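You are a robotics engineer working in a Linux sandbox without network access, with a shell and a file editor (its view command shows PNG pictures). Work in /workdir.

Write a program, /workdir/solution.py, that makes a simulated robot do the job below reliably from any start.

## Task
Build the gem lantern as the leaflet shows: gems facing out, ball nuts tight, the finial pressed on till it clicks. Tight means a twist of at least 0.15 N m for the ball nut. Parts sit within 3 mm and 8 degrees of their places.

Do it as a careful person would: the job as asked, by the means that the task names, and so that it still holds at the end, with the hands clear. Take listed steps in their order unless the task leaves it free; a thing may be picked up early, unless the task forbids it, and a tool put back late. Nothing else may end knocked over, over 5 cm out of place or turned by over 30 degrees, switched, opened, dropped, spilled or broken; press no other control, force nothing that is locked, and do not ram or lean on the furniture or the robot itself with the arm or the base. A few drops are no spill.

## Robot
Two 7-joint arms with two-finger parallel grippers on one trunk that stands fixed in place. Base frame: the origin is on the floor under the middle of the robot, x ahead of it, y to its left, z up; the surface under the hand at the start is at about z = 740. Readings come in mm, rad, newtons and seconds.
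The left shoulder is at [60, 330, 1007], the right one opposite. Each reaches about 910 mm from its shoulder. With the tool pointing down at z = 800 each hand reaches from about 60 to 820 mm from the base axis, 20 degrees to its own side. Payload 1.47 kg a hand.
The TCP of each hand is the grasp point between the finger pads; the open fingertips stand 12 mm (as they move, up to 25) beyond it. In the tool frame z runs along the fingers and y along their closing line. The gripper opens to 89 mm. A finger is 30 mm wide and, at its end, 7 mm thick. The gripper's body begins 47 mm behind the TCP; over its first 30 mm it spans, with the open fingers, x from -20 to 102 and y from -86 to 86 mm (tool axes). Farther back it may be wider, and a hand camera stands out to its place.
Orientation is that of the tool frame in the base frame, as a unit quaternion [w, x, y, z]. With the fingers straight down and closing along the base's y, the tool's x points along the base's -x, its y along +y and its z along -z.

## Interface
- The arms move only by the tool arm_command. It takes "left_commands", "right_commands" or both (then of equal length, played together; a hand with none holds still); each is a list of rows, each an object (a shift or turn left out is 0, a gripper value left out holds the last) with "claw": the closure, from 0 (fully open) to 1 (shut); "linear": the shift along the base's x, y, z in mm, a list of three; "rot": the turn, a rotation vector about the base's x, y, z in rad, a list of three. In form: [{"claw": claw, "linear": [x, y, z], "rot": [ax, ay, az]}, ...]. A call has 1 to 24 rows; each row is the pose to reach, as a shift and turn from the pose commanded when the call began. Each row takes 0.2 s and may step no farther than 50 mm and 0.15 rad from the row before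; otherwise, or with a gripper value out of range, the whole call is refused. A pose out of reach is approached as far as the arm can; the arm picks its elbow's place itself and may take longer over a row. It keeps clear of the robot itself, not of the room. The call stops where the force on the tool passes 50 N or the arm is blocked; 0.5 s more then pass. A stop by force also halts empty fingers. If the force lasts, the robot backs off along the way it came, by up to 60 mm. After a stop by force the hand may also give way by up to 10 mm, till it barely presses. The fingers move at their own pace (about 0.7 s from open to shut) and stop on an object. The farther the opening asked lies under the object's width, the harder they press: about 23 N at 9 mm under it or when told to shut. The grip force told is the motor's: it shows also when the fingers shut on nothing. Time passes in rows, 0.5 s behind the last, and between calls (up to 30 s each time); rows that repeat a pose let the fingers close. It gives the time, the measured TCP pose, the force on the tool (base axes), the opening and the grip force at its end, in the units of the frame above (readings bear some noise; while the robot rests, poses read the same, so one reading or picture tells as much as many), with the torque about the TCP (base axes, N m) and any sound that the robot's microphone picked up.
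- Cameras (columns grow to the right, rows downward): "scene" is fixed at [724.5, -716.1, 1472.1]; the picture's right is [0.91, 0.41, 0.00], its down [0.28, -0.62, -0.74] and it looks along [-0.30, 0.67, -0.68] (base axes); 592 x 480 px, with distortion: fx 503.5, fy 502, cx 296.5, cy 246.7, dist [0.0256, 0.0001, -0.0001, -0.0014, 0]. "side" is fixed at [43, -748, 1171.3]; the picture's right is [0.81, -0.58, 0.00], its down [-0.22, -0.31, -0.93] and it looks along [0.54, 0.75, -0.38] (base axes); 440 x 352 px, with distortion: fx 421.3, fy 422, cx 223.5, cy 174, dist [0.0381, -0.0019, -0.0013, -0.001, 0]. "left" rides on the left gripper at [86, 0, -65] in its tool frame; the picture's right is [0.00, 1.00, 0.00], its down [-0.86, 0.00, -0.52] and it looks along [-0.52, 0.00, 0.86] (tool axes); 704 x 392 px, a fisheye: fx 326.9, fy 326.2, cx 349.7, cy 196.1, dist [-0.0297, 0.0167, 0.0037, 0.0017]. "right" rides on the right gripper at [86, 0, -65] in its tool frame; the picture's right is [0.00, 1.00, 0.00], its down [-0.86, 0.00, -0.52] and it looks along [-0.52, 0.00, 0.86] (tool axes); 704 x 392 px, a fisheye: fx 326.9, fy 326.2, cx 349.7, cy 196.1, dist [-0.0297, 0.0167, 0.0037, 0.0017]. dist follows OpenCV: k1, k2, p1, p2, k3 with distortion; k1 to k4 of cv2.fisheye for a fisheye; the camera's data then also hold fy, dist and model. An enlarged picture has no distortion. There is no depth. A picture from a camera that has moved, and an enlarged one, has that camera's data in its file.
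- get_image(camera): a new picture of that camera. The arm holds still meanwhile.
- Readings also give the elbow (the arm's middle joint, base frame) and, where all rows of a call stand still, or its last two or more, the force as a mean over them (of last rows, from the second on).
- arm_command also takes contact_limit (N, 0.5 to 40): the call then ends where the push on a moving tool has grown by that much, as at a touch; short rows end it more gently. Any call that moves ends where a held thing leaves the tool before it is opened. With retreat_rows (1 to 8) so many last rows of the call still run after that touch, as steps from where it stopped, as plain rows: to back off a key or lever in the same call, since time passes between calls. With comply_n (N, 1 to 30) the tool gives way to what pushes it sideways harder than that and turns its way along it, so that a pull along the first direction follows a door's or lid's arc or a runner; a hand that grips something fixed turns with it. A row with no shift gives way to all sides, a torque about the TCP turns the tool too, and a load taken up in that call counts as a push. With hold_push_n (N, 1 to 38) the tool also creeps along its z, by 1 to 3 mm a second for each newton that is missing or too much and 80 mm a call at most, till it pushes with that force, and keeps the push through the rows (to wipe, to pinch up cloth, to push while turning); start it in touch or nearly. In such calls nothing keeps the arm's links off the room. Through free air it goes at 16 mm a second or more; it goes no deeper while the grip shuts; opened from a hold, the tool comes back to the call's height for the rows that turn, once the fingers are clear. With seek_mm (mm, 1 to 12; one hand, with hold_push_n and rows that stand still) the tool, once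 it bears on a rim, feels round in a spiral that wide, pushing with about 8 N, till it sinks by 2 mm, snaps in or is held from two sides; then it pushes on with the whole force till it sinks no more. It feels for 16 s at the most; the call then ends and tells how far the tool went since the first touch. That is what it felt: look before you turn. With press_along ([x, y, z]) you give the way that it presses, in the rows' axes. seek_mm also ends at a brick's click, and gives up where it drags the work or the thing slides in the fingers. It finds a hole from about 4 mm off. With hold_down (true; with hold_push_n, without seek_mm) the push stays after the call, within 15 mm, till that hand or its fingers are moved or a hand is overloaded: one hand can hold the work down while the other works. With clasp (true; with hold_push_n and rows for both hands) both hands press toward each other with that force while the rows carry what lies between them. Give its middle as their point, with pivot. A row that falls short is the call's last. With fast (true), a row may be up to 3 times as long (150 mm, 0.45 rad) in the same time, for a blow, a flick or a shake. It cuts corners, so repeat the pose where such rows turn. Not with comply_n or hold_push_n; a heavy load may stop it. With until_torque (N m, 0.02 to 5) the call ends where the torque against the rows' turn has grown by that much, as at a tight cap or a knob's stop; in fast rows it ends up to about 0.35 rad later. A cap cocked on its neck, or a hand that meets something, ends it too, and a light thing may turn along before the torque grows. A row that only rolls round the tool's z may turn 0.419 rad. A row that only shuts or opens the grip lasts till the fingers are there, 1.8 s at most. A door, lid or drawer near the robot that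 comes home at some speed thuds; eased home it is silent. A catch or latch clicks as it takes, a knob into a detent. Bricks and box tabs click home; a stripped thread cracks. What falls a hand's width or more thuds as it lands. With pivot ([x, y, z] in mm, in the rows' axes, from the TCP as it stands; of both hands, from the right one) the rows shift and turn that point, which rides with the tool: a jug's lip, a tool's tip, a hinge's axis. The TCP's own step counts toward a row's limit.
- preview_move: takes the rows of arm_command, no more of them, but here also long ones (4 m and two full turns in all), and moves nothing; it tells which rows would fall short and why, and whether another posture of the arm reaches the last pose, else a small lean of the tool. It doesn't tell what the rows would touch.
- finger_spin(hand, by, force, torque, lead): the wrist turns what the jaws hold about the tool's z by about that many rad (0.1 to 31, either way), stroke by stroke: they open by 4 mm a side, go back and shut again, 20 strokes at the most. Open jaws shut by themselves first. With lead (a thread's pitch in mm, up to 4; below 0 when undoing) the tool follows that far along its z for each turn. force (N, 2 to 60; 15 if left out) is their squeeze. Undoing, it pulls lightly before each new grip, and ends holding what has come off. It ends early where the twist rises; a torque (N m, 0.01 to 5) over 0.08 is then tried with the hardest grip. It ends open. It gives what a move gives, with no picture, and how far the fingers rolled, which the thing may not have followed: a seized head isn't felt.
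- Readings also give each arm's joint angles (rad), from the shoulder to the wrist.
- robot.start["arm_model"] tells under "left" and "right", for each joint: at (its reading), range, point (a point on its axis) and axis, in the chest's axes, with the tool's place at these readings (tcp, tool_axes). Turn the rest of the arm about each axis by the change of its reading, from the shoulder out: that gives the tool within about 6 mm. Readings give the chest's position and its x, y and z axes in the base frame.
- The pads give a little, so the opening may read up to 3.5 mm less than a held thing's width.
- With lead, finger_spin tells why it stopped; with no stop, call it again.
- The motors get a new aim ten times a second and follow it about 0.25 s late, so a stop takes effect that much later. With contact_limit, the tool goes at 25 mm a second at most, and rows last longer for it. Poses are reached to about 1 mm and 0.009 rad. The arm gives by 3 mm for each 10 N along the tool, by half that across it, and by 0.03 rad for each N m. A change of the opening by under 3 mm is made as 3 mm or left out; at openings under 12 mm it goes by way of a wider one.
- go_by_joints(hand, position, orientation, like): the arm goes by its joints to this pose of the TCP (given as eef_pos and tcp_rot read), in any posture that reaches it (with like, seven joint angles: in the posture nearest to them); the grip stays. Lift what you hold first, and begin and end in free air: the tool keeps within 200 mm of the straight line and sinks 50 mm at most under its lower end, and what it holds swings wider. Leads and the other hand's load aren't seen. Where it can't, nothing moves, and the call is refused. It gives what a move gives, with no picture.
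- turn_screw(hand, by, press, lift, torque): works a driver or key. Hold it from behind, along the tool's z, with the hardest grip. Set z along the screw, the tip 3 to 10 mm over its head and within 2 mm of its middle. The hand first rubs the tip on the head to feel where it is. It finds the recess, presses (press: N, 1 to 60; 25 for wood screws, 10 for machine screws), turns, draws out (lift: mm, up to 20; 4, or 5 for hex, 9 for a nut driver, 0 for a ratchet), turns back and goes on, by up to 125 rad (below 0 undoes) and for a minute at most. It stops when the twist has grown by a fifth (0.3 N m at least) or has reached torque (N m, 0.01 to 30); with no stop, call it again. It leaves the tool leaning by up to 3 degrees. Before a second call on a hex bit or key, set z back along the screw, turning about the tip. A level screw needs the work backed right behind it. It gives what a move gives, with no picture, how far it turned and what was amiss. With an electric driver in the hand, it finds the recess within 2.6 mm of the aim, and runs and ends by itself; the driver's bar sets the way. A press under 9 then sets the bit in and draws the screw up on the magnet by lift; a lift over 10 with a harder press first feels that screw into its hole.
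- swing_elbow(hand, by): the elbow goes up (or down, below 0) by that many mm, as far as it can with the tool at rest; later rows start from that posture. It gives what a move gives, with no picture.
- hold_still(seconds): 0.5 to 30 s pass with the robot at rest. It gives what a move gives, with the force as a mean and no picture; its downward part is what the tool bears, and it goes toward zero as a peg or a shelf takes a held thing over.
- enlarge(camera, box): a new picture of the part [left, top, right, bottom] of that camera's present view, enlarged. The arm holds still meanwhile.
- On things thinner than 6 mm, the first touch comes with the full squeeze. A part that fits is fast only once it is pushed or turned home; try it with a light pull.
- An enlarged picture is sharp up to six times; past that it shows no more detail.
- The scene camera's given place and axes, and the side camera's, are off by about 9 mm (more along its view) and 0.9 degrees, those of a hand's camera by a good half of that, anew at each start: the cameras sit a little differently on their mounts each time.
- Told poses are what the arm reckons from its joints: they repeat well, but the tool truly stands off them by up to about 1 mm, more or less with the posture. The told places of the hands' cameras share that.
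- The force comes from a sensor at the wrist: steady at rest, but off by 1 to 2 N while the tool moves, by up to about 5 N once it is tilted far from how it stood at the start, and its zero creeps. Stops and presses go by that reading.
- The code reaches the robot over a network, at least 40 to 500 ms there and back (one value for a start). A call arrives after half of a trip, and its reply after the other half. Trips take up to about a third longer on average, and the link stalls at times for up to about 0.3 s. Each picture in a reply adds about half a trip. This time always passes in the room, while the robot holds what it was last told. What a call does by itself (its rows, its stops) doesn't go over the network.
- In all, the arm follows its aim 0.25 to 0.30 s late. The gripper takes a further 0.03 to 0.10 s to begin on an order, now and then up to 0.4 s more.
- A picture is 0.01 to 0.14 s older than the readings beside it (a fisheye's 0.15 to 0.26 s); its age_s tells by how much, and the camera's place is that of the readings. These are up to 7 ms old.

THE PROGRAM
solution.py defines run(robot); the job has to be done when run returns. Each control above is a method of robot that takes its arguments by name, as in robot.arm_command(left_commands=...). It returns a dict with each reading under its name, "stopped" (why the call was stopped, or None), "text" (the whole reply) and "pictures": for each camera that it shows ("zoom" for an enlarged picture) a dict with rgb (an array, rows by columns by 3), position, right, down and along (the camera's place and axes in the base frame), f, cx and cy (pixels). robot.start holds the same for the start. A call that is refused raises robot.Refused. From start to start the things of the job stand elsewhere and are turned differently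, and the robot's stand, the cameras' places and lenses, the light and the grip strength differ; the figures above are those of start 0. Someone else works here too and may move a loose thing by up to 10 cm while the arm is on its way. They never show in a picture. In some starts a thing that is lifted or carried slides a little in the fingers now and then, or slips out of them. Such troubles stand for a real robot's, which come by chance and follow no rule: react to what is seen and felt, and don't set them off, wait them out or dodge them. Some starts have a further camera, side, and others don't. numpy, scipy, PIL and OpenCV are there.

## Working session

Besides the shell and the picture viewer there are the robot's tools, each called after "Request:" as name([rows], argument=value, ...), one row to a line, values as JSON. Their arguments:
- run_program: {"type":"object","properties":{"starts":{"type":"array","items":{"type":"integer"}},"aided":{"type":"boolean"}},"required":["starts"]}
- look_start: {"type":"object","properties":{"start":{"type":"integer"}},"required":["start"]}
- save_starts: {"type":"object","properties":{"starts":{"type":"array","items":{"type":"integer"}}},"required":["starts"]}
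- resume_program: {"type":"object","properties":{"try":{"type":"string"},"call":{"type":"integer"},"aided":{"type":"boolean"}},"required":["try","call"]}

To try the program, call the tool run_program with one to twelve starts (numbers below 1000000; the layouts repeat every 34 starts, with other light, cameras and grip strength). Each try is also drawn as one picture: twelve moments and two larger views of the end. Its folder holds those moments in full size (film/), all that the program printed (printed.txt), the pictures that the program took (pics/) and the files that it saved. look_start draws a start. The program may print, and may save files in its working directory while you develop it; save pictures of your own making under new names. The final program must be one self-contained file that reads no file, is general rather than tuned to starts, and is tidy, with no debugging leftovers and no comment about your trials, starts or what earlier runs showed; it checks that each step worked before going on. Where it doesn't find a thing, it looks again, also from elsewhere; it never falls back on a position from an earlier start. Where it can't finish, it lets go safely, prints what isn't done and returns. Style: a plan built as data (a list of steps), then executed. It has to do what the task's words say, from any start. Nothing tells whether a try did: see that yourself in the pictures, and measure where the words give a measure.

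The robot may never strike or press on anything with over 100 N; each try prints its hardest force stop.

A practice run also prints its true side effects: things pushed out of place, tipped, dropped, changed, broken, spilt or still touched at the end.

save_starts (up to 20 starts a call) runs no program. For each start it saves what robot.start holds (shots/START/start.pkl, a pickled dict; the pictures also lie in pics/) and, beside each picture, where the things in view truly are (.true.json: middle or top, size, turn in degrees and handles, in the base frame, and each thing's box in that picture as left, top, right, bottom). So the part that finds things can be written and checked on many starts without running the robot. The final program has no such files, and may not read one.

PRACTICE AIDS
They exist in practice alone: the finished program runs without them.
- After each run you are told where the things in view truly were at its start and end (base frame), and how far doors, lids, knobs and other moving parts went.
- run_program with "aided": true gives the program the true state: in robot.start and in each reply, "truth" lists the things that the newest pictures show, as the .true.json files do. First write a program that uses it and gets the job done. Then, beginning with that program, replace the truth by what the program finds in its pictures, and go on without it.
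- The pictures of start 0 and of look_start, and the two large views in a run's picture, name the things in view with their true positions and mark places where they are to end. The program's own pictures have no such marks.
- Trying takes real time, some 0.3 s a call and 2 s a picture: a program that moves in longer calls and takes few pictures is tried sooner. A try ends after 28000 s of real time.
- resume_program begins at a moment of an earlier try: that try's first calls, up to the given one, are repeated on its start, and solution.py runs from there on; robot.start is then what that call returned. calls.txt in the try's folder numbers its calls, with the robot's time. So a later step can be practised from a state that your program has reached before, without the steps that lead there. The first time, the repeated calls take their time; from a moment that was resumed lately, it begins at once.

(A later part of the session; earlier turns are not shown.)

```bash
cd /workdir && cat src/c_hand.py src/d_scene.py
```

```text
# ---------------------------------------------------------------- hands

DOWN = turn(y=180)
CAMERA = shift(86.27, 0, -64.38) @ turn(y=-31.14) @ turn(z=90)
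FULL_OPENING = 88.8


class Trouble(Exception):
    """A step did not go as it should."""


def tool_frame(position, yaw, pitch=0.0):
    """At yaw 0 the camera is on the robot's side; pitch raises the camera."""
    return shift(*position) @ turn(z=yaw) @ turn(y=pitch) @ DOWN


def fingertip(opening):
    """How far the fingertips stand beyond the TCP."""
    return float(np.sqrt(55 ** 2 - (opening / 2 - 9.035) ** 2) - 30.04)


def fingers(opening):
    tip, solids = fingertip(opening), []
    for side in (-1, 1):
        for half, inner, outer, end in ((14.5, 0.1, 2.5, tip - 1.15), (15.25, 1.9, 7.5, tip), (8.4, 5, 13.9, tip - 12)):
            rim = ((half, tip - 36), (half, end - 1), (half - 1, end))
            solids.append(Convex([(way * x, side * (opening / 2 + y), z)
                                  for way in (-1, 1) for x, z in rim for y in (inner, outer)], creases=False))
    return Shape(solids)


@functools.cache
def jaws(opening):
    """The fingers with their knuckles and the housing: what the hand's own camera sees of it."""
    tip, half = fingertip(opening), opening / 2
    knuckle = ((half + 2, -36), (half + 16, -40), (half + 53, -64), (half + 50, -85), (half / 2, -75))
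    return Shape([
        *fingers(opening).solids,
        *(Convex([(x, side * y, tip + z) for x in (-14, 14) for y, z in knuckle]) for side in (-1, 1)),
        Convex([(way * x, y, z) for way in (-1, 1) for y in (-52, 52) for x, z in ((26, -46), (38, -150))])])


@functools.cache
def gripper(opening):
    """The whole hand, with its wrist and camera."""
    return Shape([
        *jaws(opening).solids, lathe([(42, -150), (50, -280)], sides=12), block([-57, -33], [-16, 16], [-118, -80]),
        Convex([(x, y, z) for y in (-13, 13) for x, z in ((35, -126), (35, -112), (75, -77), (97, -64), (110, -84))])])


class Hand:
    """One arm, with its gripper and camera."""

    def __init__(self, robot, name, readings):
        self.robot, self.name, self.readings = robot, name, readings
        model = readings["arm_model"][name]
        self.shoulder = np.add(readings["chest position"], model["point"][1])
        self.side = np.sign(self.shoulder[1])
        self.roll_sense = -np.sign(np.dot(model["axis"][6], model["tool_axes"][2]))
        self.lens = readings["pictures"][name]
        self.mount = np.eye(4)
        self.calibrated, self.grasp = False, None
        self.table = np.zeros(2, np.float32)

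    def call(self, control, **arguments):
        reply = getattr(self.robot, control)(**arguments)
        self.readings.update(reply)
        return reply

    def command(self, rows, **options):
        return self.call("arm_command", **{self.name + "_commands": rows}, **options)

    @property
    def pose(self):
        frame = shift(*self.readings[self.name + "_eef_pos"])
        frame[:3, :3] = Rotation.from_quat(np.roll(self.readings[self.name + "_tcp_rot"], -1)).as_matrix()
        return frame

    @property
    def opening(self):
        return self.readings[self.name + "_gripper_width"]

    @property
    def force(self):
        return np.array(self.readings[self.name + "_ft_force"])

    def winding(self, frame, near=180.0):
        """The tool's yaw from the arm's heading. The wrist cannot turn through 0 or 360."""
        swing = self.swing(frame)
        yaw = heading(-(turn(*-swing) @ frame)[:3, 0])
        return near + wrap(yaw - heading(frame[:3, 3] - self.shoulder) - near)

    @staticmethod
    def swing(frame):
        axis = np.cross([0, 0, -1], frame[:3, 2])[:2]
        return axis / max(norm(axis), 1e-9) * (180 - lean(frame))

    def reach_left(self, frame):
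        """How far the arm is from being stretched or folded up with the tool at this frame."""
        arm = apply(inverse(frame), self.shoulder) + [0, 0, 247]
        span = np.hypot(norm(arm[:2]) - 76, arm[2])
        return min(648 - span, span - 150)

    def stations(self, goals):
        """The present pose and the goals as rows of position, swing and unwound yaw."""
        roll = 180 + self.roll_sense * np.degrees(self.readings[self.name + "_joint angles"][6])
        rows, near = [], roll
        for frame in [self.pose, *goals]:
            if not rows or norm(frame[:3, 0] - last[:3, 0]) > 0.3:
                winding = self.winding(frame, 180 if rows else roll)
            else:
                winding = self.winding(frame, near)
            rows.append([*frame[:3, 3], *self.swing(frame), winding + heading(frame[:3, 3] - self.shoulder)])
            last, near = frame, winding
        return np.array(rows)

    def path(self, goals, step=46.0, since=0):
        """Frames 0.2 s apart that lead through the goals, easing in and out of each."""
        frames, stations = [], self.stations(goals)[since:]
        for a, b in zip(stations, stations[1:]):
            count = int(1.5 * max(norm(b[:3] - a[:3]) / step, norm(b[3:] - a[3:]) / 7.5)) + 1
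            for t in np.arange(1, count + 1) / count:
                s = a + (b - a) * t * t * (3 - 2 * t)
                frames.append(shift(*s[:3]) @ turn(*s[3:5]) @ turn(z=s[5]) @ DOWN)
        return frames

    def rows(self, frames, origin):
        return [{"linear": (f[:3, 3] - origin[:3, 3]).tolist(),
                 "rot": Rotation.from_matrix(f[:3, :3] @ origin[:3, :3].T).as_rotvec().tolist()} for f in frames]

    def move(self, *goals, step=46.0):
        frames, origin = self.path(goals, step), self.pose
        for k in range(0, len(frames), 22):
            reply = self.command(self.rows(frames[k:k + 22], origin))
            origin = frames[k:k + 22][-1]
            miss = norm(self.pose[:3, 3] - origin[:3, 3]) + 200 * norm(self.pose[:3, 0] - origin[:3, 0])
            if reply["stopped"] or miss > 15:
                raise Trouble(f"the {self.name} arm stopped short: {reply['stopped'] or 'out of reach'}")

    def feel(self, goal, limit, step):
        """Goes straight to a goal until the push has grown by limit; tells whether it did."""
        origin = self.pose
        way, swing = goal[:3, 3] - origin[:3, 3], Rotation.from_matrix(goal[:3, :3] @ origin[:3, :3].T).as_rotvec()
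        count = int(max(norm(way), 100 * norm(swing)) / step) + 1
        for k in range(0, count, 24):
            rows = [{"linear": (way * i / count).tolist(), "rot": (swing * i / count).tolist()}
                    for i in range(1, min(24, count - k) + 1)]
            if self.command(rows, contact_limit=limit)["stopped"]:
                return True
        return False

    def open_to(self, opening):
        self.command([{"claw": float(np.clip(1 - opening / FULL_OPENING, 0, 1))}])

    def settle(self):
        self.call("hold_still", seconds=0.5)

    def look(self, points):
        """An enlarged picture that takes in the points, as far as the camera sees them."""
        seen = apply(inverse(self.pose @ CAMERA @ self.mount), points)
        angle = np.arctan2(norm(seen[:, :2]), seen[:, 2])
        angle *= 1 + sum(k * angle ** (2 * i + 2) for i, k in enumerate(self.lens["dist"]))
        pixels = [self.lens["cx"], self.lens["cy"]] + seen[:, :2] * (self.lens["f"] * angle / norm(seen[:, :2]))[:, None]
        size = np.array(self.lens["rgb"].shape[1::-1])
        low = np.clip(pixels.min(0) - 6, [100, 0], size - [160, 60])
        high = np.clip(pixels.max(0) + 6, low + 60, size - [100, 0])
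        picture = self.robot.enlarge(camera=self.name, box=[*low.tolist(), *high.tolist()])["pictures"]["zoom"]
        told = shift(*picture["position"])
        told[:3, :3] = Rotation.from_matrix(np.column_stack([picture[k] for k in ("right", "down", "along")])).as_matrix()
        view = View(picture, told @ self.mount, self.table)
        view.tool = told @ inverse(CAMERA)
        view.cover = [(jaws(round(self.opening)), view.tool)]
        return view

    def calibrate(self):
        """Finds how the camera sits on its mount, from pictures of the fingers; tells whether it did."""
        sightings = []
        for opening in (18, FULL_OPENING):
            self.open_to(opening)
            shape = fingers(self.opening)
            view = self.look(apply(self.pose, np.vstack([1.25 * shape.corners, [0, 0, 45]])))
            view.cover = []
            sightings.append(Sighting(view, shape, lambda x: np.eye(4), camera=lambda x: CAMERA @ nudge(x), shade=1))
        x = search(sightings, np.zeros(6), (0, 15, 1), (1, 15, 1), (2, 24, 2))
        x, share = fit(sightings, x, [4, 4, 4, 0.5, 0.5, 0.5], (2, 1.6, 1, 0.6, 0.4, 0.4, 0.3))
        if share > 0.62:
            self.mount, self.calibrated = nudge(x), True
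        return self.calibrated

    def learn_table(self, views):
        """Takes the commonest green in these pictures as the table's colour in this camera."""
        green = np.vstack([view.chroma[::6, ::6].reshape(-1, 2) for view in views])
        green = green[(green[:, 0] < -0.07) & (green.sum(1) < -0.18)]
        for _ in range(3):
            green = green[norm(green - np.median(green, 0)) < 0.1]
        self.table[:] = np.median(green, 0)


# ---------------------------------------------------------------- the table and what is on it

CELL = 2.0
GRID = np.stack(np.meshgrid(np.arange(-100, 1200, CELL), np.arange(-800, 800, CELL), indexing="ij"), -1)
MIDDLE = np.array([480.0, -30.0])


def cells(points):
    at = np.round((points[..., :2] - GRID[0, 0]) / CELL).astype(int)
    return np.clip(at[..., 0], 0, GRID.shape[0] - 1), np.clip(at[..., 1], 0, GRID.shape[1] - 1)


def footprint(solids, frame, origin=GRID[0, 0], size=GRID.shape[:2]):
    mask = np.zeros(size, np.uint8)
    for solid in solids:
        at = (apply(frame, solid.corners)[:, 1::-1] - origin[::-1]) * 16 / CELL
        cv2.fillConvexPoly(mask, cv2.convexHull(at.astype(np.int32)), 1, shift=4)
    return mask


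def grown(image, by):
    size = 2 * int(round(by / CELL)) + 1
    return cv2.dilate(image, cv2.getStructuringElement(cv2.MORPH_ELLIPSE, (size, size)))


def clutter(views):
    """A plan of the table: 0 where some picture sees it bare, 1 where none does."""
    points = np.dstack([GRID, np.full(GRID.shape[:2], TABLE + 8)])
    least = np.ones(GRID.shape[:2], np.float32)
    for view in views:
        least = np.fmin(least, norm(view.hues(points)))
    return np.clip((least - 0.05) / 0.07, 0, 1)


class Room:
    """The heights of the things, widened by three margins."""
    MARGINS = (2, 6, 14)

    def __init__(self, cover):
        top = np.zeros(GRID.shape[:2], np.float32)
        for shape, frame in cover:
            for solid in shape.solids:
                at = np.nonzero(footprint([solid], frame))
                planes, levels = solid.planes @ inverse(frame), apply(frame, solid.corners)[:, 2]
                up = planes[planes[:, 2] > 0.05]
                roof = (-(GRID[at] @ up[:, :2].T + up[:, 3]) / up[:, 2]).min(1)
                top[at] = np.maximum(top[at], np.clip(roof, levels.min(), levels.max()))
        self.maps = [np.maximum(grown(top, margin) + margin / 2, TABLE) for margin in self.MARGINS]

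    def around(self, points):
        """The widest margin that the points keep from all things; 0 if they meet one."""
        at = cells(points)
        return max([m for m, top in zip(self.MARGINS, self.maps) if np.all(points[..., 2] > top[at])], default=0)


def hue_shares(views, points, cover):
    """For each hue, the share of the points that show it."""
    hues = np.vstack([view.hues(points[None])[0][view.shows(points, cover)] for view in views])
    nearest = norm(hues[:, None] - np.array(list(HUES.values()))).argmin(1)
    return {hue: np.sum(nearest == k) / max(len(nearest), 1) for k, hue in enumerate(HUES)}


def core(shape):
    """Points spread through a shape's largest solid."""
    corners = max((solid.corners for solid in shape.solids), key=lambda c: np.ptp(c, axis=0).prod())
    return np.vstack([corners.mean(0) + k * (corners - corners.mean(0)) for k in (0.3, 0.5, 0.7)])


def moved(thing):
    """A thing's frame by parameters: shift x and y, turn about the vertical, lean about its own x."""
    pivot = shift(*thing.middle)
    local = inverse(pivot) @ thing.frame
    return lambda x: shift(x[0], x[1]) @ pivot @ turn(z=x[2]) @ local @ turn(x=x[3])


class Scene:
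    """Where the things are."""

    def __init__(self, shoulders):
        self.things = [Thing(kind, turn(z=90), lost=True) for kind in STOCK]
        self.base = self.things[STOCK.index(BASE)]
        for kind, (part, slots) in RACKED.items():
            self.things += [Thing(part, turn(z=90) @ slot, self.things[STOCK.index(kind)]) for slot in slots]
        self.within_reach = np.min([norm(GRID - s[:2]) for s in shoulders], 0) < 1000
        self.within_reach &= (GRID[..., 0] > 150) & (np.abs(GRID[..., 1]) < 640)
        self.bare = np.zeros(GRID.shape[:2], np.uint8)

    @property
    def lantern(self):
        return [self.base, *self.riders(self.base)]

    def riders(self, carrier):
        return [thing for thing in self.things if thing.on is carrier]

    def loose(self, kind):
        return [thing for thing in self.things if thing.kind is kind and thing.on is not self.base and thing.known]

    def cover(self, *but):
        return [(t.kind.shape, t.frame) for t in self.things if t.known and t not in but]

    def put(self, thing, frame):
        """Gives a thing a new frame; what it carries goes along."""
        for rider in self.riders(thing):
            rider.frame = frame @ inverse(thing.frame) @ rider.frame
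        thing.frame = frame

    def carry(self, thing, frame, on):
        """Notes that the robot has taken a thing elsewhere; its old place is bare now."""
        if not thing.on:
            self.bare |= grown(footprint(thing.kind.shape.solids, thing.frame), 8)
        self.put(thing, frame)
        thing.on = on

    def lose(self, thing):
        """Marks a thing as lost, and with it the rack that may have taken it along."""
        for each in (thing, thing.on or thing):
            each.lost = True

    def missing(self):
        return [thing.kind.name for thing in self.things if thing.lost]

    def measure(self, thing, views, span=5.0, but=()):
        """Fits a thing to the views. Gives its frame, and the share of its outline that was found."""
        kind, upright, cover = thing.kind, lean(thing.frame) < 20, self.cover(thing, *but)
        sightings = [Sighting(view, kind.shape, moved(thing), cover, shade=kind.shade) for view in views]
        step = max(1.0, span / 6)
        swing = np.degrees(step / max(norm(thing.corners[:, :2] - thing.middle[:2]).max(), 15)) * 1.5
        round_ = upright and kind.period < 90
        x = search(sightings, np.zeros(4), (0, span, step), (1, span, step), (2, 0 if round_ else 3 * swing, swing))
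        spread = [5, 5, 0 if round_ else 10, 2 if upright and kind is PANE else 0]
        x, share = fit(sightings, x, spread, (1.5 * step, 1.2, 0.8, 0.5, 0.4))
        return moved(thing)(x), share

    def proposals(self, kind, plan):
        """The frames at which the kind's footprint stands out most in the plan."""
        found, shape = [], kind.shape
        for rest in kind.rests:
            period = 360 if lean(rest) > 20 else kind.period if kind.period >= 90 else 1
            yaws = np.arange(-45, 46, 3) if kind is LEAFLET else np.arange(0, period, min(15, 360 / kind.shape.radius))
            size = 2 * int((norm(apply(rest, kind.shape.corners)[:, :2]).max() + 12) / CELL) + 1
            best, best_yaw = np.full(plan.shape, -1.0), np.zeros(plan.shape)
            for yaw in yaws:
                inside = footprint(shape.solids, turn(z=yaw) @ rest, np.full(2, -CELL * (size // 2)), (size, size))
                rim = grown(inside, 8) - grown(inside, 2)
                response = cv2.filter2D(plan, -1, (inside / inside.sum() - rim / rim.sum()).astype(np.float32))
                best_yaw[response > best] = yaw
                best = np.maximum(best, response)
            peaks = np.nonzero((best == ndimage.maximum_filter(best, 15)) & (best > 0.3) & self.within_reach)
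            found += [(best[at], shift(*GRID[at], TABLE) @ turn(z=best_yaw[at]) @ rest) for at in zip(*peaks)]
        return sorted(found, key=lambda entry: -entry[0])

    def clearest(self, trial, views, but):
        """The three views that show a thing best."""
        points, cover = apply(trial.frame, core(trial.kind.shape)), self.cover(*but)
        clear = [(view.shows(points, cover).mean(), view) for view in views]
        clear.sort(key=lambda entry: norm(entry[1].frame[:3, 3] - trial.middle) / (entry[0] + 0.01) ** 2)
        return [view for part, view in clear[:3] if part > 0.4 * clear[0][0]]

    def judge(self, thing, frame, views):
        """How well the views agree with a lost thing at this frame, and its better frame."""
        kind, trial = thing.kind, Thing(thing.kind, frame)
        views = self.clearest(trial, views, [thing])
        if not views:
            return 0.0, frame
        shares = hue_shares(views, apply(frame, core(kind.shape)), self.cover())
        colour = sum(shares[hue] for hue in kind.hues) * (2 if kind is PANE else 1)
        if colour < 0.3:
            return 0.0, frame
        fits = [self.measure(trial, [view]) for view in views]
        frame = max(fits, key=lambda entry: entry[1])[0]
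        for rider in self.riders(thing):
            fits.append(self.measure(Thing(rider.kind, frame @ inverse(thing.frame) @ rider.frame), views[:1]))
        return np.mean([share for _, share in fits]) * min(1.0, colour + 0.3), frame

    def find(self, thing, views, plan):
        """Looks for a lost thing where it was, and wherever no known thing stands."""
        kind, plan = thing.kind, plan.copy()
        for shape, frame in self.cover():
            plan[grown(footprint(shape.solids, frame), 2) > 0] = 0
        judged = [(*self.judge(thing, thing.frame, views), 0.6)] if thing.frame[2, 3] > 0 else []
        for response, frame in self.proposals(kind, plan)[:8]:
            if self.riders(thing):
                frame = frame @ turn(z=-round(heading((inverse(thing.frame) @ frame)[:3, 0]) / kind.period) * kind.period)
            if all(response > score * earlier for score, _, earlier in judged):
                judged.append((*self.judge(thing, frame, views), response))
        note(kind.name, [(round(s, 2), round(r, 2), f[:2, 3].round().tolist(), round(lean(f))) for s, f, r in judged if s > 0])
        score, frame, response = max(judged, key=lambda entry: entry[0] * entry[2], default=(0, None, 0))
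        if score * response > 0.2:
            if norm(frame[:3, 3] - thing.frame[:3, 3]) > 15:
                thing.on = None
            self.put(thing, frame)
            thing.lost = False

    def update(self, views):
        """Looks for all lost things in new views of the table."""
        plan = clutter(views)
        self.bare = (plan < 0.5).astype(np.uint8)
        for thing in self.things:
            if thing.lost:
                self.find(thing, views, plan)
        for pane in self.loose(PANE):
            if not pane.hue:
                points = apply(pane.frame, [[x, 0, z] for x in range(-30, 31, 6) for z in (50, 60, 70, 80, 90)])
                pane.hue = max(PANE.hues, key=hue_shares(views, points, self.cover(pane)).get)

    def free_spots(self, radius):
        """Places on the bare table with room around them, the roomiest in the robot's middle first."""
        free = self.bare.copy()
        for shape, frame in self.cover():
            free[footprint(shape.solids, frame) > 0] = 0
        room = CELL * cv2.distanceTransform(free, cv2.DIST_L2, 5) - radius
        worth = np.where(room > 12, np.minimum(room, 55) - 0.25 * norm(GRID - MIDDLE), -np.inf)
        while worth.max() > -np.inf:
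            spot = GRID[np.unravel_index(worth.argmax(), worth.shape)]
            worth[norm(GRID - spot) < 60] = -np.inf
            yield spot
```

```bash
cd /workdir && cat src/e_grasp.py src/g_plan.py src/y_note.py src/z_rec.py
```

```text
# ---------------------------------------------------------------- choosing grasps

PITCHES = (0, 15, 30, 45, 55, -15, -35, -45)
CROWDING = {0: np.inf, 2: 3.0, 6: 0.7, 14: 0.0}


@dataclass
class Seat:
    """A part's place. It enters its mates depth above there, and is clear of them at hover."""
    kind: Kind
    frame: np.ndarray
    depth: float = 0.0
    hover: float = 25.0
    mates: tuple = ()
    hue: str = None

    @property
    def spins(self):
        """The turns about its own axis that leave the part as good in this seat."""
        if self.kind is BASE:
            return [0]
        return range(0, 360, self.kind.period if self.kind.period > 30 else 15)


@dataclass
class Grasp:
    hand: Hand
    thing: Thing
    in_hand: np.ndarray
    width: float
    cost: float = 0.0

    @property
    def tool(self):
        return self.thing.frame @ inverse(self.in_hand)

    @property
    def opening(self):
        return min(self.width + 16, FULL_OPENING)

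    @property
    def rise(self):
        """How far above the grasp the fingertips are well clear of the thing."""
        tips = apply(self.tool, fingers(self.opening).corners)[:, 2].min()
        return self.thing.corners[:, 2].max() + 25 - tips


def strain(hand, tool, rise):
    """How ill the arm can take a pose and rise from it; infinite if it cannot."""
    reach = min(hand.reach_left(tool) - 3, hand.reach_left(shift(z=rise) @ tool))
    if reach < 7 or lean(tool) < 120:
        return np.inf
    twist = abs(hand.winding(tool) - 180)
    return 5 * np.exp(-reach / 20) + 2 * (twist / 148) ** 4 + (180 - lean(tool)) / 15 if twist < 148 else np.inf


def crowding(room, tool, openings):
    return CROWDING[room.around(apply(tool, np.vstack([gripper(round(w)).skin for w in openings])))]


def holds(thing):
    """The ways to hold a thing as it stands or lies: its frame in the tool's, and the grip."""
    upright = lean(thing.frame) < 20
    for grip in GRIPS[thing.kind]:
        point = apply(thing.frame, [0, grip.off_middle, grip.height])
        room_below = grip.height - grip.floor if upright else min(point[2] - TABLE - 1.5, 12)
        for way, pitch in itertools.product(grip.ways, PITCHES):
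            closing = thing.frame[:3, :3] @ unit(way)
            if abs(closing[2]) < 0.12:
                level = turn(z=heading(closing) - 90) @ turn(x=np.degrees(np.arcsin(closing[2])))
                sine, cosine = np.sin(np.radians(pitch)), np.cos(np.radians(pitch))
                aside = 12.5 * sine
                depth = (room_below - abs(sine) * (15.25 - abs(aside))) / cosine
                tool = shift(*point) @ level @ turn(y=pitch) @ DOWN @ shift(aside, 0, depth - fingertip(grip.width))
                if depth > 1.5:
                    yield inverse(tool) @ thing.frame, grip


def grasps(hands, thing, room):
    """The grasps that the arms can take, best first."""
    found = []
    for (in_hand, grip), hand in itertools.product(holds(thing), hands):
        grasp = Grasp(hand, thing, in_hand, grip.width)
        grasp.cost = strain(hand, grasp.tool, 70)
        if grasp.cost < np.inf:
            grasp.cost += crowding(room, grasp.tool, (grip.width, grasp.opening))
        if grasp.cost < np.inf:
            found.append(grasp)
    return sorted(found, key=lambda grasp: grasp.cost)


def best_setting(grasp, seat, origin, room):
    """The cost of the best way to set a part in a seat with this grasp, and its turn there."""
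    hand, best, winding = grasp.hand, (np.inf, 0), grasp.hand.winding(grasp.tool)
    for spin in seat.spins:
        tool = origin @ seat.frame @ turn(z=spin) @ inverse(grasp.in_hand)
        cost = strain(hand, tool, seat.hover)
        if cost < best[0]:
            cost += abs(hand.winding(tool) - winding) / 400
            cost += 0.6 * (1 - hand.side * tool[1, 0] + 0.3 * hand.side * tool[1, 2]) if seat.mates else 0
        if cost < best[0]:
            best = min(best, (cost + crowding(room, tool, (grasp.width, grasp.width + 10)), spin))
    return best


def best_transfer(options, seat, origin, room):
    """Of these grasps, the one that takes its thing straight to a seat best, after its cost."""
    best = (np.inf, None)
    for grasp in options:
        if grasp.cost < best[0] and not (seat.kind is NUT and seat.mates and grasp.in_hand[2, 2] > -0.99):
            cost = grasp.cost + best_setting(grasp, seat, origin, room)[0]
            if cost < best[0]:
                best = (cost, grasp)
    return best


def stopovers(kind, scene):
    """Seats on the bare table, in each way that a part of this kind can rest there."""
    for spot in itertools.islice(scene.free_spots(norm(kind.shape.corners[:, :2]).max() + 5), 4):
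        for rest in kind.rests:
            for yaw in (0,) if lean(rest) < 20 else (0, 90, 180, 270):
                yield Seat(kind, shift(*spot, TABLE) @ turn(z=yaw) @ rest)


def next_transfer(hands, seat, scene):
    """The grasp to take next to fill a seat, and the stopover if the part cannot go there directly."""
    things = [thing for thing in scene.loose(seat.kind) if thing.hue == seat.hue]
    options = sorted((grasp for thing in things for grasp in grasps(hands, thing, Room(scene.cover(thing)))),
                     key=lambda grasp: grasp.cost)
    room, lantern = Room(scene.cover()), scene.base.frame
    best = (*best_transfer(options, seat, lantern, room), None)
    for stopover in stopovers(seat.kind, scene) if seat.kind is not PANE else ():
        if best[0] < 8 + 5 * (seat.kind is FINIAL):
            break
        cost, grasp = best_transfer(options, stopover, np.eye(4), room)
        if cost + 2 < best[0]:
            onward = grasps(hands, Thing(seat.kind, stopover.frame), room)
            cost += 2 + best_transfer(onward, seat, lantern, room)[0]
            if cost < best[0]:
                best = (cost, grasp, stopover)
    note("plan", seat.kind.name, best[0], best[1] and best[1].hand.name, best[2] and best[2].frame[:2, 3])
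    return best[1:]


# ---------------------------------------------------------------- the plan

SEATS = [Seat(HOLDER, shift(z=18), 5, 30, (BASE,)),
         Seat(CANDLE, shift(z=22.5), 27.5, 53, (HOLDER,)),
         *(Seat(POST, shift(x, y, 14), 114.3, 139, (BASE,)) for x, y in RODS),
         *(Seat(PANE, turn(z=90 * k) @ shift(0, 44, 18), 96, 133, (POST,), hue) for k, hue in enumerate(2 * PANE.hues)),
         Seat(TOP, shift(z=114), 14.3, 39, (BASE, POST)),
         *(Seat(NUT, shift(x, y, 119), 9.3, 34, (BASE, TOP)) for x, y in RODS),
         Seat(DOME, shift(z=127), 6, 36, (TOP,)),
         Seat(FINIAL, shift(z=162), 9, 34, (DOME,))]

PLAN = [("find the things", Builder.find_things, ()),
        ("bring the base within reach", Builder.fetch_base, ()),
        *((f"fit a {seat.kind.name}", Builder.fit_part, (seat,)) for seat in SEATS),
        ("take the hands away", Builder.withdraw, ())]
TRIES = 4


def carry_out(builder, action, arguments):
    """Does one step, trying again after a trouble; gives the last trouble if it stays undone."""
    for attempt in range(TRIES):
        try:
            if attempt:
                builder.recover()
            return action(builder, *arguments)
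        except Trouble as trouble:
            note("TROUBLE", builder.hands[0].readings["t"], trouble)
            last = trouble
    return last


def run(robot):
    builder = Builder(robot)
    for k, (name, action, arguments) in enumerate(PLAN):
        trouble = carry_out(builder, action, arguments)
        if trouble:
            print(f"Not done: {name}: {trouble}.")
            return
    print("The lantern is built.")


NOTE = []
def note(*a):
    np.set_printoptions(precision=2, suppress=True, linewidth=200)
    NOTE.append(' '.join(str(round(float(v),2)) if isinstance(v,(float,np.floating)) else str(v) for v in a).replace('np.float64','').replace('np.float32',''))
_DBG=[0]
def debug(sights,x):
    ims={}
    for s in sights:
        im=ims.setdefault(id(s.view),s.view.rgb[...,::-1].copy())
        for p in s.sample(x)[1]: cv2.circle(im,(int(round(p[0]*16)),int(round(p[1]*16))),12,(0,0,255),-1,cv2.LINE_AA,4)
    _DBG[0]+=1; NOTE[-1]+=' d%02d'%_DBG[0]
    cv2.imwrite('d%02d.jpg'%_DBG[0],np.hstack([cv2.resize(m,(704,704)) for m in ims.values()]))


import pickle as _pickle, time as _time
class _Rec:
    def __init__(s,robot):
        s._r=robot; s.start=robot.start; s.Refused=robot.Refused; s.log=[('start',{},s._strip(robot.start))]
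    def _strip(s,r):
        r=dict(r); r['pictures']={c:{k:(v if k!='rgb' else v.shape) for k,v in p.items()} for c,p in (r.get('pictures') or {}).items()}; return r
    def __getattr__(s,name):
        def f(**kw):
            try: r=getattr(s._r,name)(**kw)
            except s._r.Refused as e: s.log.append((name,kw,str(e))); raise
            s.log.append((name,kw,s._strip(r))); return r
        return f
_run=run
def run(robot):
    r=_Rec(robot)
    try: _run(r)
    finally:
        _pickle.dump(r.log,open('rec.pkl','wb'))
        if 'NOTE' in globals(): open('notes.txt','w').write('\n'.join(NOTE)+'\n')
```

```bash
cd /workdir && cat src/f_build.py
```

```text
# ---------------------------------------------------------------- building

HIGH = 1046.0
LOOKOUTS = np.array([(380, 400), (540, 420), (700, 380), (680, 120), (530, 110), (370, 110)])
LOOKOUT_SHIFTS = ((0, 0), (-45, -70), (-20, 60))
WIDE = np.array([[x, y, 100] for x in (-80, 80) for y in (-64, 40)])
PECKS = [np.zeros(3), *circle(0.9, 0, sides=6), *circle(1.8, 0, sides=10)]
SLACK = {NUT: 12, FINIAL: 7, DOME: 4, POST: 2.3}


def swept(frames, points):
    frames = np.array(frames)
    return np.einsum("fij,pj->fpi", frames[:, :3, :3], points) + frames[:, None, :3, 3]


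class Builder:
    def __init__(self, robot):
        readings = dict(robot.start)
        self.hands = [Hand(robot, name, readings) for name in ("left", "right")]
        self.scene = Scene([hand.shoulder for hand in self.hands])
        self.shifts = itertools.cycle(LOOKOUT_SHIFTS)
        self.parallax = np.zeros(3)

    def other(self, hand):
        return self.hands[hand is self.hands[0]]

    # -------- getting about

    def route(self, hand, goal):
        """Goals that lead over the things to a goal, no higher than they have to."""
        points, load = gripper(round(hand.opening)).skin[::3], hand.grasp and hand.grasp.thing
        if load:
            part = apply(hand.grasp.in_hand, load.kind.shape.skin)
            points = np.vstack([points, part, part + [0, 0, 10]])
        room, start = Room(self.scene.cover(load)), hand.pose

        def raised(frame, level):
            rises = [r for r in np.arange(0, level - frame[2, 3] + 1, 5) if hand.reach_left(shift(z=r) @ frame) > 6]
            return shift(z=max(rises, default=0)) @ frame

        def drawn_in(frame, by):
            return shift(*-by * unit(heading(frame[:3, 3] - hand.shoulder))) @ frame

        for margin, inward, level in itertools.product((14, 6), (0, 70, 140), np.arange(goal[2, 3], 1150, 20)):
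            goals = [raised(start, level), raised(goal, level)]
            if inward:
                goals[1:1] = [raised(drawn_in(start, inward), level), raised(drawn_in(goal, inward), level)]
            frames = hand.path(goals, 25, since=1)
            if room.around(swept(frames, points)) >= margin and min(map(hand.reach_left, frames)) > 3:
                return [*goals, goal]
        raise Trouble(f"no free way for the {hand.name} hand")

    def travel(self, hand, goal):
        """Takes the working hand to a goal; the idle one gives way if it has to."""
        goals, idle = self.route(hand, goal), self.other(hand)
        frames, corners = hand.path(goals), gripper(round(FULL_OPENING)).corners
        gap = cKDTree(apply(idle.pose, corners)).query(swept(frames, corners))[0].min()
        if gap < 90 or min((frame[1, 3] - idle.pose[1, 3]) * hand.side for frame in frames) < 60:
            self.park(idle)
        hand.move(*goals)

    def park(self, hand):
        goal = tool_frame([290, 520 * hand.side, HIGH], 180)
        if norm(goal[:3, 3] - hand.pose[:3, 3]) > 10:
            hand.move(*self.route(hand, goal))

    def watch(self, hand):
        """Puts the idle hand where its camera sees the lantern from the side."""
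        room, base, options = Room(self.scene.cover()), self.scene.base.frame, []
        busy = cKDTree(apply(self.other(hand).pose, gripper(round(FULL_OPENING)).skin))
        for bearing, distance in itertools.product(hand.side * np.arange(60, 141, 10), (350, 390)):
            eye = base[:3, 3] + distance * unit(bearing) + [0, 0, 330]
            tool = tool_frame(eye, bearing + 180, -28) @ shift(*-CAMERA[:3, 3])
            slant = abs(wrap(bearing - heading(base[:3, 0]), 90))
            cost = strain(hand, tool, 0) + crowding(room, tool, [FULL_OPENING]) + distance / 100
            cost += 20 * (busy.query(apply(tool, gripper(round(FULL_OPENING)).corners))[0].min() < 70)
            options.append((cost + abs(abs(bearing) - 100) / 25 + abs(slant - 27) / 15, len(options), tool))
        tool = min(options)[2]
        if norm(tool[:3, 3] - hand.pose[:3, 3]) > 30 or norm(tool[:3, 0] - hand.pose[:3, 0]) > 0.1:
            hand.move(*self.route(hand, tool))
        if hand.opening < 80:
            hand.open_to(FULL_OPENING)

    # -------- looking

    def survey(self):
        """Looks for the lost things from above, each time from other places."""
        views, lookouts = [], LOOKOUTS + next(self.shifts)
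        for hand in self.hands:
            hand.open_to(FULL_OPENING)
            self.park(hand)
        for hand in self.hands:
            own = []
            for x, y in lookouts:
                hand.move(tool_frame([x, y * hand.side, HIGH], 180, 15))
                hand.settle()
                if hand.calibrated or hand.calibrate():
                    own.append(hand.look(apply(hand.pose @ CAMERA, WIDE)))
            self.park(hand)
            if not own:
                raise Trouble(f"the {hand.name} camera does not show its fingers clearly")
            hand.learn_table(own)
            views += own
        self.scene.update(views)

    def locate(self, hand, thing, span):
        """Measures a thing from close by; it counts as lost if it is not there."""
        hand.settle()
        view = hand.look(thing.corners)
        frame, share = self.scene.measure(thing, [view], span)
        note("see", thing.kind.name, hand.name, frame[:3, 3], (frame - thing.frame)[:3, 3], share)
        if share < 0.35:
            self.scene.lose(thing)
            raise Trouble(f"the {thing.kind.name} is no longer where it was")
        self.scene.put(thing, frame)

    def align(self, hand, seat, spin, close):
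        """Measures the held part against the lantern with both cameras; gives the tool's seated frame."""
        grasp, base, witness = hand.grasp, self.scene.base, self.other(hand)
        part, target = grasp.thing, base.frame @ seat.frame @ turn(z=spin)
        mouth = apply(target, [0, 0, seat.depth])
        guides = [t for t in self.scene.lantern if t.kind in seat.mates or not close and t.kind in (BASE, TOP)]
        points = np.vstack([apply(hand.pose @ grasp.in_hand, part.kind.shape.corners), base.corners])
        if close:
            across = apply(target, part.kind.shape.corners)[:, :2] - mouth[:2]
            points = mouth + np.array([[*(xy + 14 * xy / norm(xy)), z] for xy in across for z in (-22, 32)])
        hand.settle()
        own, side = hand.look(points), witness.look(points)
        side.cover.append((gripper(round(hand.opening)), own.tool))
        pivot, pads = shift(*mouth), shift(z=fingertip(hand.opening) - 12)

        def lantern(x):
            return shift(*x[0:3]) @ pivot @ turn(*x[3:6]) @ inverse(pivot)

        def in_hand(x):
            return pads @ nudge(x[6:12]) @ inverse(pads) @ grasp.in_hand

        def sightings(thing, place):
            cover = self.scene.cover(thing, part) + [(part.kind.shape, own.tool @ grasp.in_hand)] * (thing is not part)
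            return [Sighting(view, thing.kind.shape, place, cover, camera, thing.kind.shade, 600 if close else 300)
                    for view, camera in ((own, None), (side, lambda x: shift(*x[12:15]) @ side.frame))]

        held = sightings(part, lambda x: own.tool @ in_hand(x))
        fixed = [sightings(t, lambda x, t=t: lantern(x) @ t.frame) for t in guides]
        by_own, by_side = [pair[0] for pair in fixed], [pair[1] for pair in fixed]
        x, twist = np.zeros(15), 2 if seat.kind.period in (30, 90) else 0
        if close:
            x[12:15] = self.parallax
            spread = [1, 1, 1, 0, 0, 0.1, 0.5, 0.2, 0.5, 0.1, 0.3, 0.1 * twist, 1, 1, 1]
        else:
            across = 12 + int(abs(side.frame[1, 0]) > abs(side.frame[0, 0]))
            x = search(by_own, x, (0, 5, 0.8), (1, 5, 0.8))
            x, _ = fit(by_own, x, [3, 3, 0, 0, 0, 2] + [0] * 9)
            x = search(by_side, x, (across, 8, 0.8), (14, 8, 0.8))
            x, _ = fit(by_side, x, [0] * 12 + [3, 3, 3])
            x = search(held, x, (6, 10, 0.8), (8, 14, 0.8), (10, 12, 1.5))
            spread = [3, 3, 3, 0.2, 0.2, 2, 3, 0.5, 3, 0.3, 3, twist, 3, 3, 3]
        x, _ = fit(held + by_own + by_side, x, spread)
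        shares = [fit(group, x, [1e-3] * 15, (0.4,))[1] for group in (held[:1], held[1:], by_own, by_side)]
        note(" close" if close else " align", x, np.array(shares))
        debug(held + by_own + by_side, x)
        if not close and shares[3] < 0.35:
            self.scene.lose(base)
            raise Trouble("the lantern is no longer where it was")
        if not close and min(shares[:2]) < 0.35:
            raise Trouble(f"the {part.kind.name} is not seen in the fingers")
        grasp.in_hand, self.parallax = in_hand(x), x[12:15]
        if not close:
            self.scene.put(base, shift(*x[:2]) @ pivot @ turn(z=x[5]) @ inverse(pivot) @ base.frame)
        return lantern(x) @ target @ inverse(own.tool @ grasp.in_hand) @ hand.pose

    # -------- handling

    def take(self, grasp):
        """Picks a thing up, after a last look at it from just above."""
        hand, thing = grasp.hand, grasp.thing
        hand.open_to(grasp.opening)
        self.travel(hand, shift(z=grasp.rise) @ grasp.tool)
        self.locate(hand, thing, 10)
        hand.move(shift(z=grasp.rise - 15) @ grasp.tool)
        if hand.feel(shift(z=3) @ grasp.tool, 5, 4):
            hand.move(shift(z=grasp.rise) @ grasp.tool)
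            self.locate(hand, thing, 10)
            raise Trouble(f"the fingers met something on their way to the {thing.kind.name}")
        self.locate(hand, thing, 3)
        hand.move(grasp.tool)
        hand.open_to(grasp.width - 10)
        note(" grip", hand.opening, hand.force, hand.readings[hand.name + "_grasp_force"], 180 - lean(hand.pose))
        if not -4 < hand.opening - grasp.width < 2.5:
            hand.open_to(grasp.opening)
            raise Trouble(f"the fingers did not close on the {thing.kind.name}")
        hand.grasp = grasp

    def let_go(self, hand, frame, on=None):
        """Opens the hand and lifts it off the part, which stays at this frame."""
        grasp, hand.grasp = hand.grasp, None
        self.scene.carry(grasp.thing, frame, on)
        hand.open_to(hand.opening + 12)
        hand.move(shift(z=grasp.rise) @ hand.pose)

    def set_down(self, hand, seat):
        """Puts the held part on the table."""
        grasp = hand.grasp
        cost, spin = best_setting(grasp, seat, np.eye(4), Room(self.scene.cover(grasp.thing)))
        if cost == np.inf:
            raise Trouble(f"no way to put the {seat.kind.name} down")
        frame = seat.frame @ turn(z=spin)
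        seated = frame @ inverse(grasp.in_hand)
        self.travel(hand, shift(z=seat.hover) @ seated)
        if not hand.feel(shift(z=-6) @ seated, 3, 1.5) or hand.pose[2, 3] > seated[2, 3] + 15:
            raise Trouble(f"the {seat.kind.name} did not come to rest on the table")
        note(" set", seat.kind.name, (hand.pose - seated)[:3, 3])
        self.let_go(hand, frame)
        self.locate(hand, grasp.thing, 10)

    def fetch(self, seat):
        """Gives the hand that holds the part for a seat, taking one up if none does."""
        for _ in range(3):
            for hand in self.hands:
                if hand.grasp:
                    return hand
            grasp, stopover = next_transfer(self.hands, seat, self.scene)
            if not grasp:
                break
            self.take(grasp)
            if stopover:
                self.set_down(grasp.hand, stopover)
        raise Trouble(f"no {seat.kind.name} can be taken to its place")

    def approach(self, hand, seat, spin):
        """Brings the held part just over its seat, by eye; gives the tool's seated frame."""
        grasp, hover, corners = hand.grasp, shift(z=seat.hover), seat.kind.shape.corners
        self.travel(hand, hover @ self.scene.base.frame @ seat.frame @ turn(z=spin) @ inverse(grasp.in_hand))
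        self.watch(self.other(hand))
        for _ in range(3):
            seated = self.align(hand, seat, spin, close=False)
            miss = apply(hover @ seated @ grasp.in_hand, corners) - apply(hand.pose @ grasp.in_hand, corners)
            hand.move(hover @ seated)
            if norm(miss).max() < 4:
                break
        if hand.feel(shift(z=seat.depth + 8) @ seated, 4, 4):
            raise Trouble(f"the {seat.kind.name} met something above its place")
        return self.align(hand, seat, spin, close=True)

    def lead_in(self, hand, seat, seated):
        """Sets one corner of a pane in its groove and slides it home there, so the other finds room."""
        in_hand = hand.grasp.in_hand
        for x, z, tilt in ((-1.5, 6, 4), (-1.5, -0.8, 4), (1.3, -0.8, 4), (1.0, -5, 0), (0, -9, 0)):
            met = hand.feel(seated @ in_hand @ shift(x, 0, seat.depth + z) @ turn(y=tilt) @ inverse(in_hand), 4, 1)
            if met:
                note("  lead met", x, z, hand.force)
            if met and x < 1.2:
                return

    def lower(self, hand, seat, seated):
        """Feels the part down into its seat, trying beside the spot wherever it bears on a rim."""
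        levels = {seat.depth + 4: 2, seat.depth + 1.5: 1, max(seat.depth - 4, 0): 0.7, 7: 4, -4: 0.7}
        for k, aside in enumerate(PECKS):
            line, height = shift(*aside) @ seated, hand.pose[2, 3] - seated[2, 3]
            if k:
                hand.move(shift(z=2.5) @ hand.pose, shift(z=height + 2) @ line)
            for level, step in sorted(levels.items(), reverse=True):
                if level < height and hand.feel(shift(z=level) @ line, 5, step):
                    hand.move(shift(z=-1.5) @ hand.pose)
                    break
            note("  down", seat.kind.name, aside[:2], (hand.pose - seated)[:3, 3], hand.force)
            if hand.pose[2, 3] < seated[2, 3] + SLACK.get(seat.kind, 3):
                return
        raise Trouble(f"the {seat.kind.name} did not go in")

    # -------- steps

    def find_things(self):
        for hand in self.hands:
            hand.move(shift(z=max(0, HIGH - hand.pose[2, 3])) @ hand.pose)
        for _ in LOOKOUT_SHIFTS:
            self.survey()
            if not self.scene.missing():
                return
        raise Trouble("not found: " + ", ".join(self.scene.missing()))

    def fetch_base(self):
        """Draws the base in a little, if the arm at the racks does not reach over all of it."""
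        base, racks = self.scene.base, self.scene.loose(PANE_RACK)
        hand = min(self.hands, key=lambda hand: norm(hand.shoulder - racks[0].middle))
        stations = np.vstack([square(44, 180), circle(44, 229, sides=4)])

        def reach(step):
            return min(hand.reach_left(tool_frame(point + step, 0)) for point in apply(base.frame, stations))

        if reach(0) > 25:
            return
        room, options = Room(self.scene.cover(base)), []
        plinth = apply(base.frame, Shape(BASE.shape.solids[:1]).skin) + [0, 0, 4]
        for length, way in itertools.product(range(6, 160, 8), range(0, 360, 10)):
            step = length * unit(way)
            if all(room.around(plinth + part * step) >= 6 for part in (0.5, 1)):
                options.append((reach(step) < 10, length > 46, length - 3 * min(reach(step), 36), length, way))
        *_, length, way = min(options)
        note("base", reach(0), length, way, reach(length * unit(way)))
        seat = Seat(BASE, shift(*length * unit(way)) @ base.frame)
        _, grasp = best_transfer(grasps(self.hands, base, room), seat, np.eye(4), room)
        if not grasp:
            raise Trouble("the base is out of reach")
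        self.take(grasp)
        hand, there = grasp.hand, shift(*length * unit(way)) @ grasp.tool
        hand.move(shift(z=6) @ grasp.tool, shift(z=6) @ there, shift(z=-1) @ there, step=6)
        self.let_go(hand, there @ grasp.in_hand)
        self.locate(hand, base, 10)

    def fit_part(self, seat):
        hand = self.fetch(seat)
        grasp, base = hand.grasp, self.scene.base
        cost, spin = best_setting(grasp, seat, base.frame, Room(self.scene.cover(grasp.thing)))
        seated = self.approach(hand, seat, spin)
        if seat.kind is PANE:
            self.lead_in(hand, seat, seated)
        self.lower(hand, seat, seated)
        if seat.kind is NUT:
            for _ in range(3):
                r = hand.call("finger_spin", hand=hand.name, by=20, force=15, torque=0.2, lead=0.8)
                note("spin", r["text"].split("chest axes")[1].split("\n", 1)[-1].replace("\n", " | "), (hand.pose - seated)[:3, 3], hand.opening, hand.force)
                if "tight" in r["text"] or "twist" in r["text"]: break
        elif seat.kind is FINIAL:
            hand.feel(shift(z=-12) @ seated, 28, 0.5)
            note("press", hand.readings["text"].split("chest axes")[1].split("\n", 1)[-1].replace("\n", " | "), (hand.pose - seated)[:3, 3], hand.force)
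        self.let_go(hand, base.frame @ seat.frame @ turn(z=spin), base)

    def withdraw(self):
        for hand in self.hands:
            self.park(hand)

    def recover(self):
        """Gets ready for another try after a trouble."""
        for hand in self.hands:
            if hand.grasp and hand.opening < 0.4 * hand.grasp.width:
                self.scene.lose(hand.grasp.thing)
                hand.grasp = None
        if self.scene.missing():
            self.survey()
```

```bash
cd /workdir; ls runs | tail -8; cat nt.sh; cat calls.py; ls runs/017_*5* | head -30
```

```text
014_start14
014_start5
015_start14
015_start5
016_start14
016_start5
017_start14
017_start5
#!/bin/bash
# nt.sh run-glob [pattern] [tail]: compact notes
for f in /workdir/runs/$1/notes.txt; do echo "== $(basename $(dirname $f))"; grep -E "${2:-.}" $f | sed -E 's/ +/ /g; s/\[ /[/g; s/ \]/]/g' | cut -c1-${4:-170} | tail -${3:-30}; done
import pickle,sys,glob,numpy as np
from scipy.spatial.transform import Rotation as R
L=pickle.load(open(glob.glob(f'/workdir/runs/{sys.argv[1]}')[0]+'/rec.pkl','rb')); a=int(sys.argv[2]); b=int(sys.argv[3]) if len(sys.argv)>3 else len(L)
for i in range(len(L))[a:b]:
    n,k,r=L[i]
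    if isinstance(r,str): print(i,n,'REFUSED',r); continue
    if n=='enlarge': print(i,'look',k['camera']); continue
    if n=='hold_still': continue
    h=k.get('hand') or ('left' if 'left_commands' in k else 'right'); rows=k.get(h+'_commands',[{}])
    M=R.from_quat(np.roll(r[h+'_tcp_rot'],-1)).as_matrix()
    print(i,r['t'],h[0],n[:6] if n!='arm_command' else len(rows),{q:v for q,v in k.items() if 'commands' not in q and q!='hand'} or '',np.round(rows[-1].get('linear',[rows[-1].get('claw',0)]),1).tolist(),r[h+'_eef_pos'],'yaw %d tilt %d'%(np.degrees(np.arctan2(-M[0,1],M[1,1])),np.degrees(np.arccos(min(1,-M[2,2])))),'F',r[h+'_ft_force'],'w',r[h+'_gripper_width'],(r['stopped'] or '')[:110])
calls.txt
d01.jpg
d02.jpg
d03.jpg
d04.jpg
d05.jpg
d06.jpg
d07.jpg
d08.jpg
d09.jpg
d10.jpg
d11.jpg
d12.jpg
d13.jpg
d14.jpg
d15.jpg
d16.jpg
d17.jpg
d18.jpg
d19.jpg
d20.jpg
d21.jpg
d22.jpg
d23.jpg
d24.jpg
d25.jpg
d26.jpg
d27.jpg
d28.jpg
d29.jpg
```

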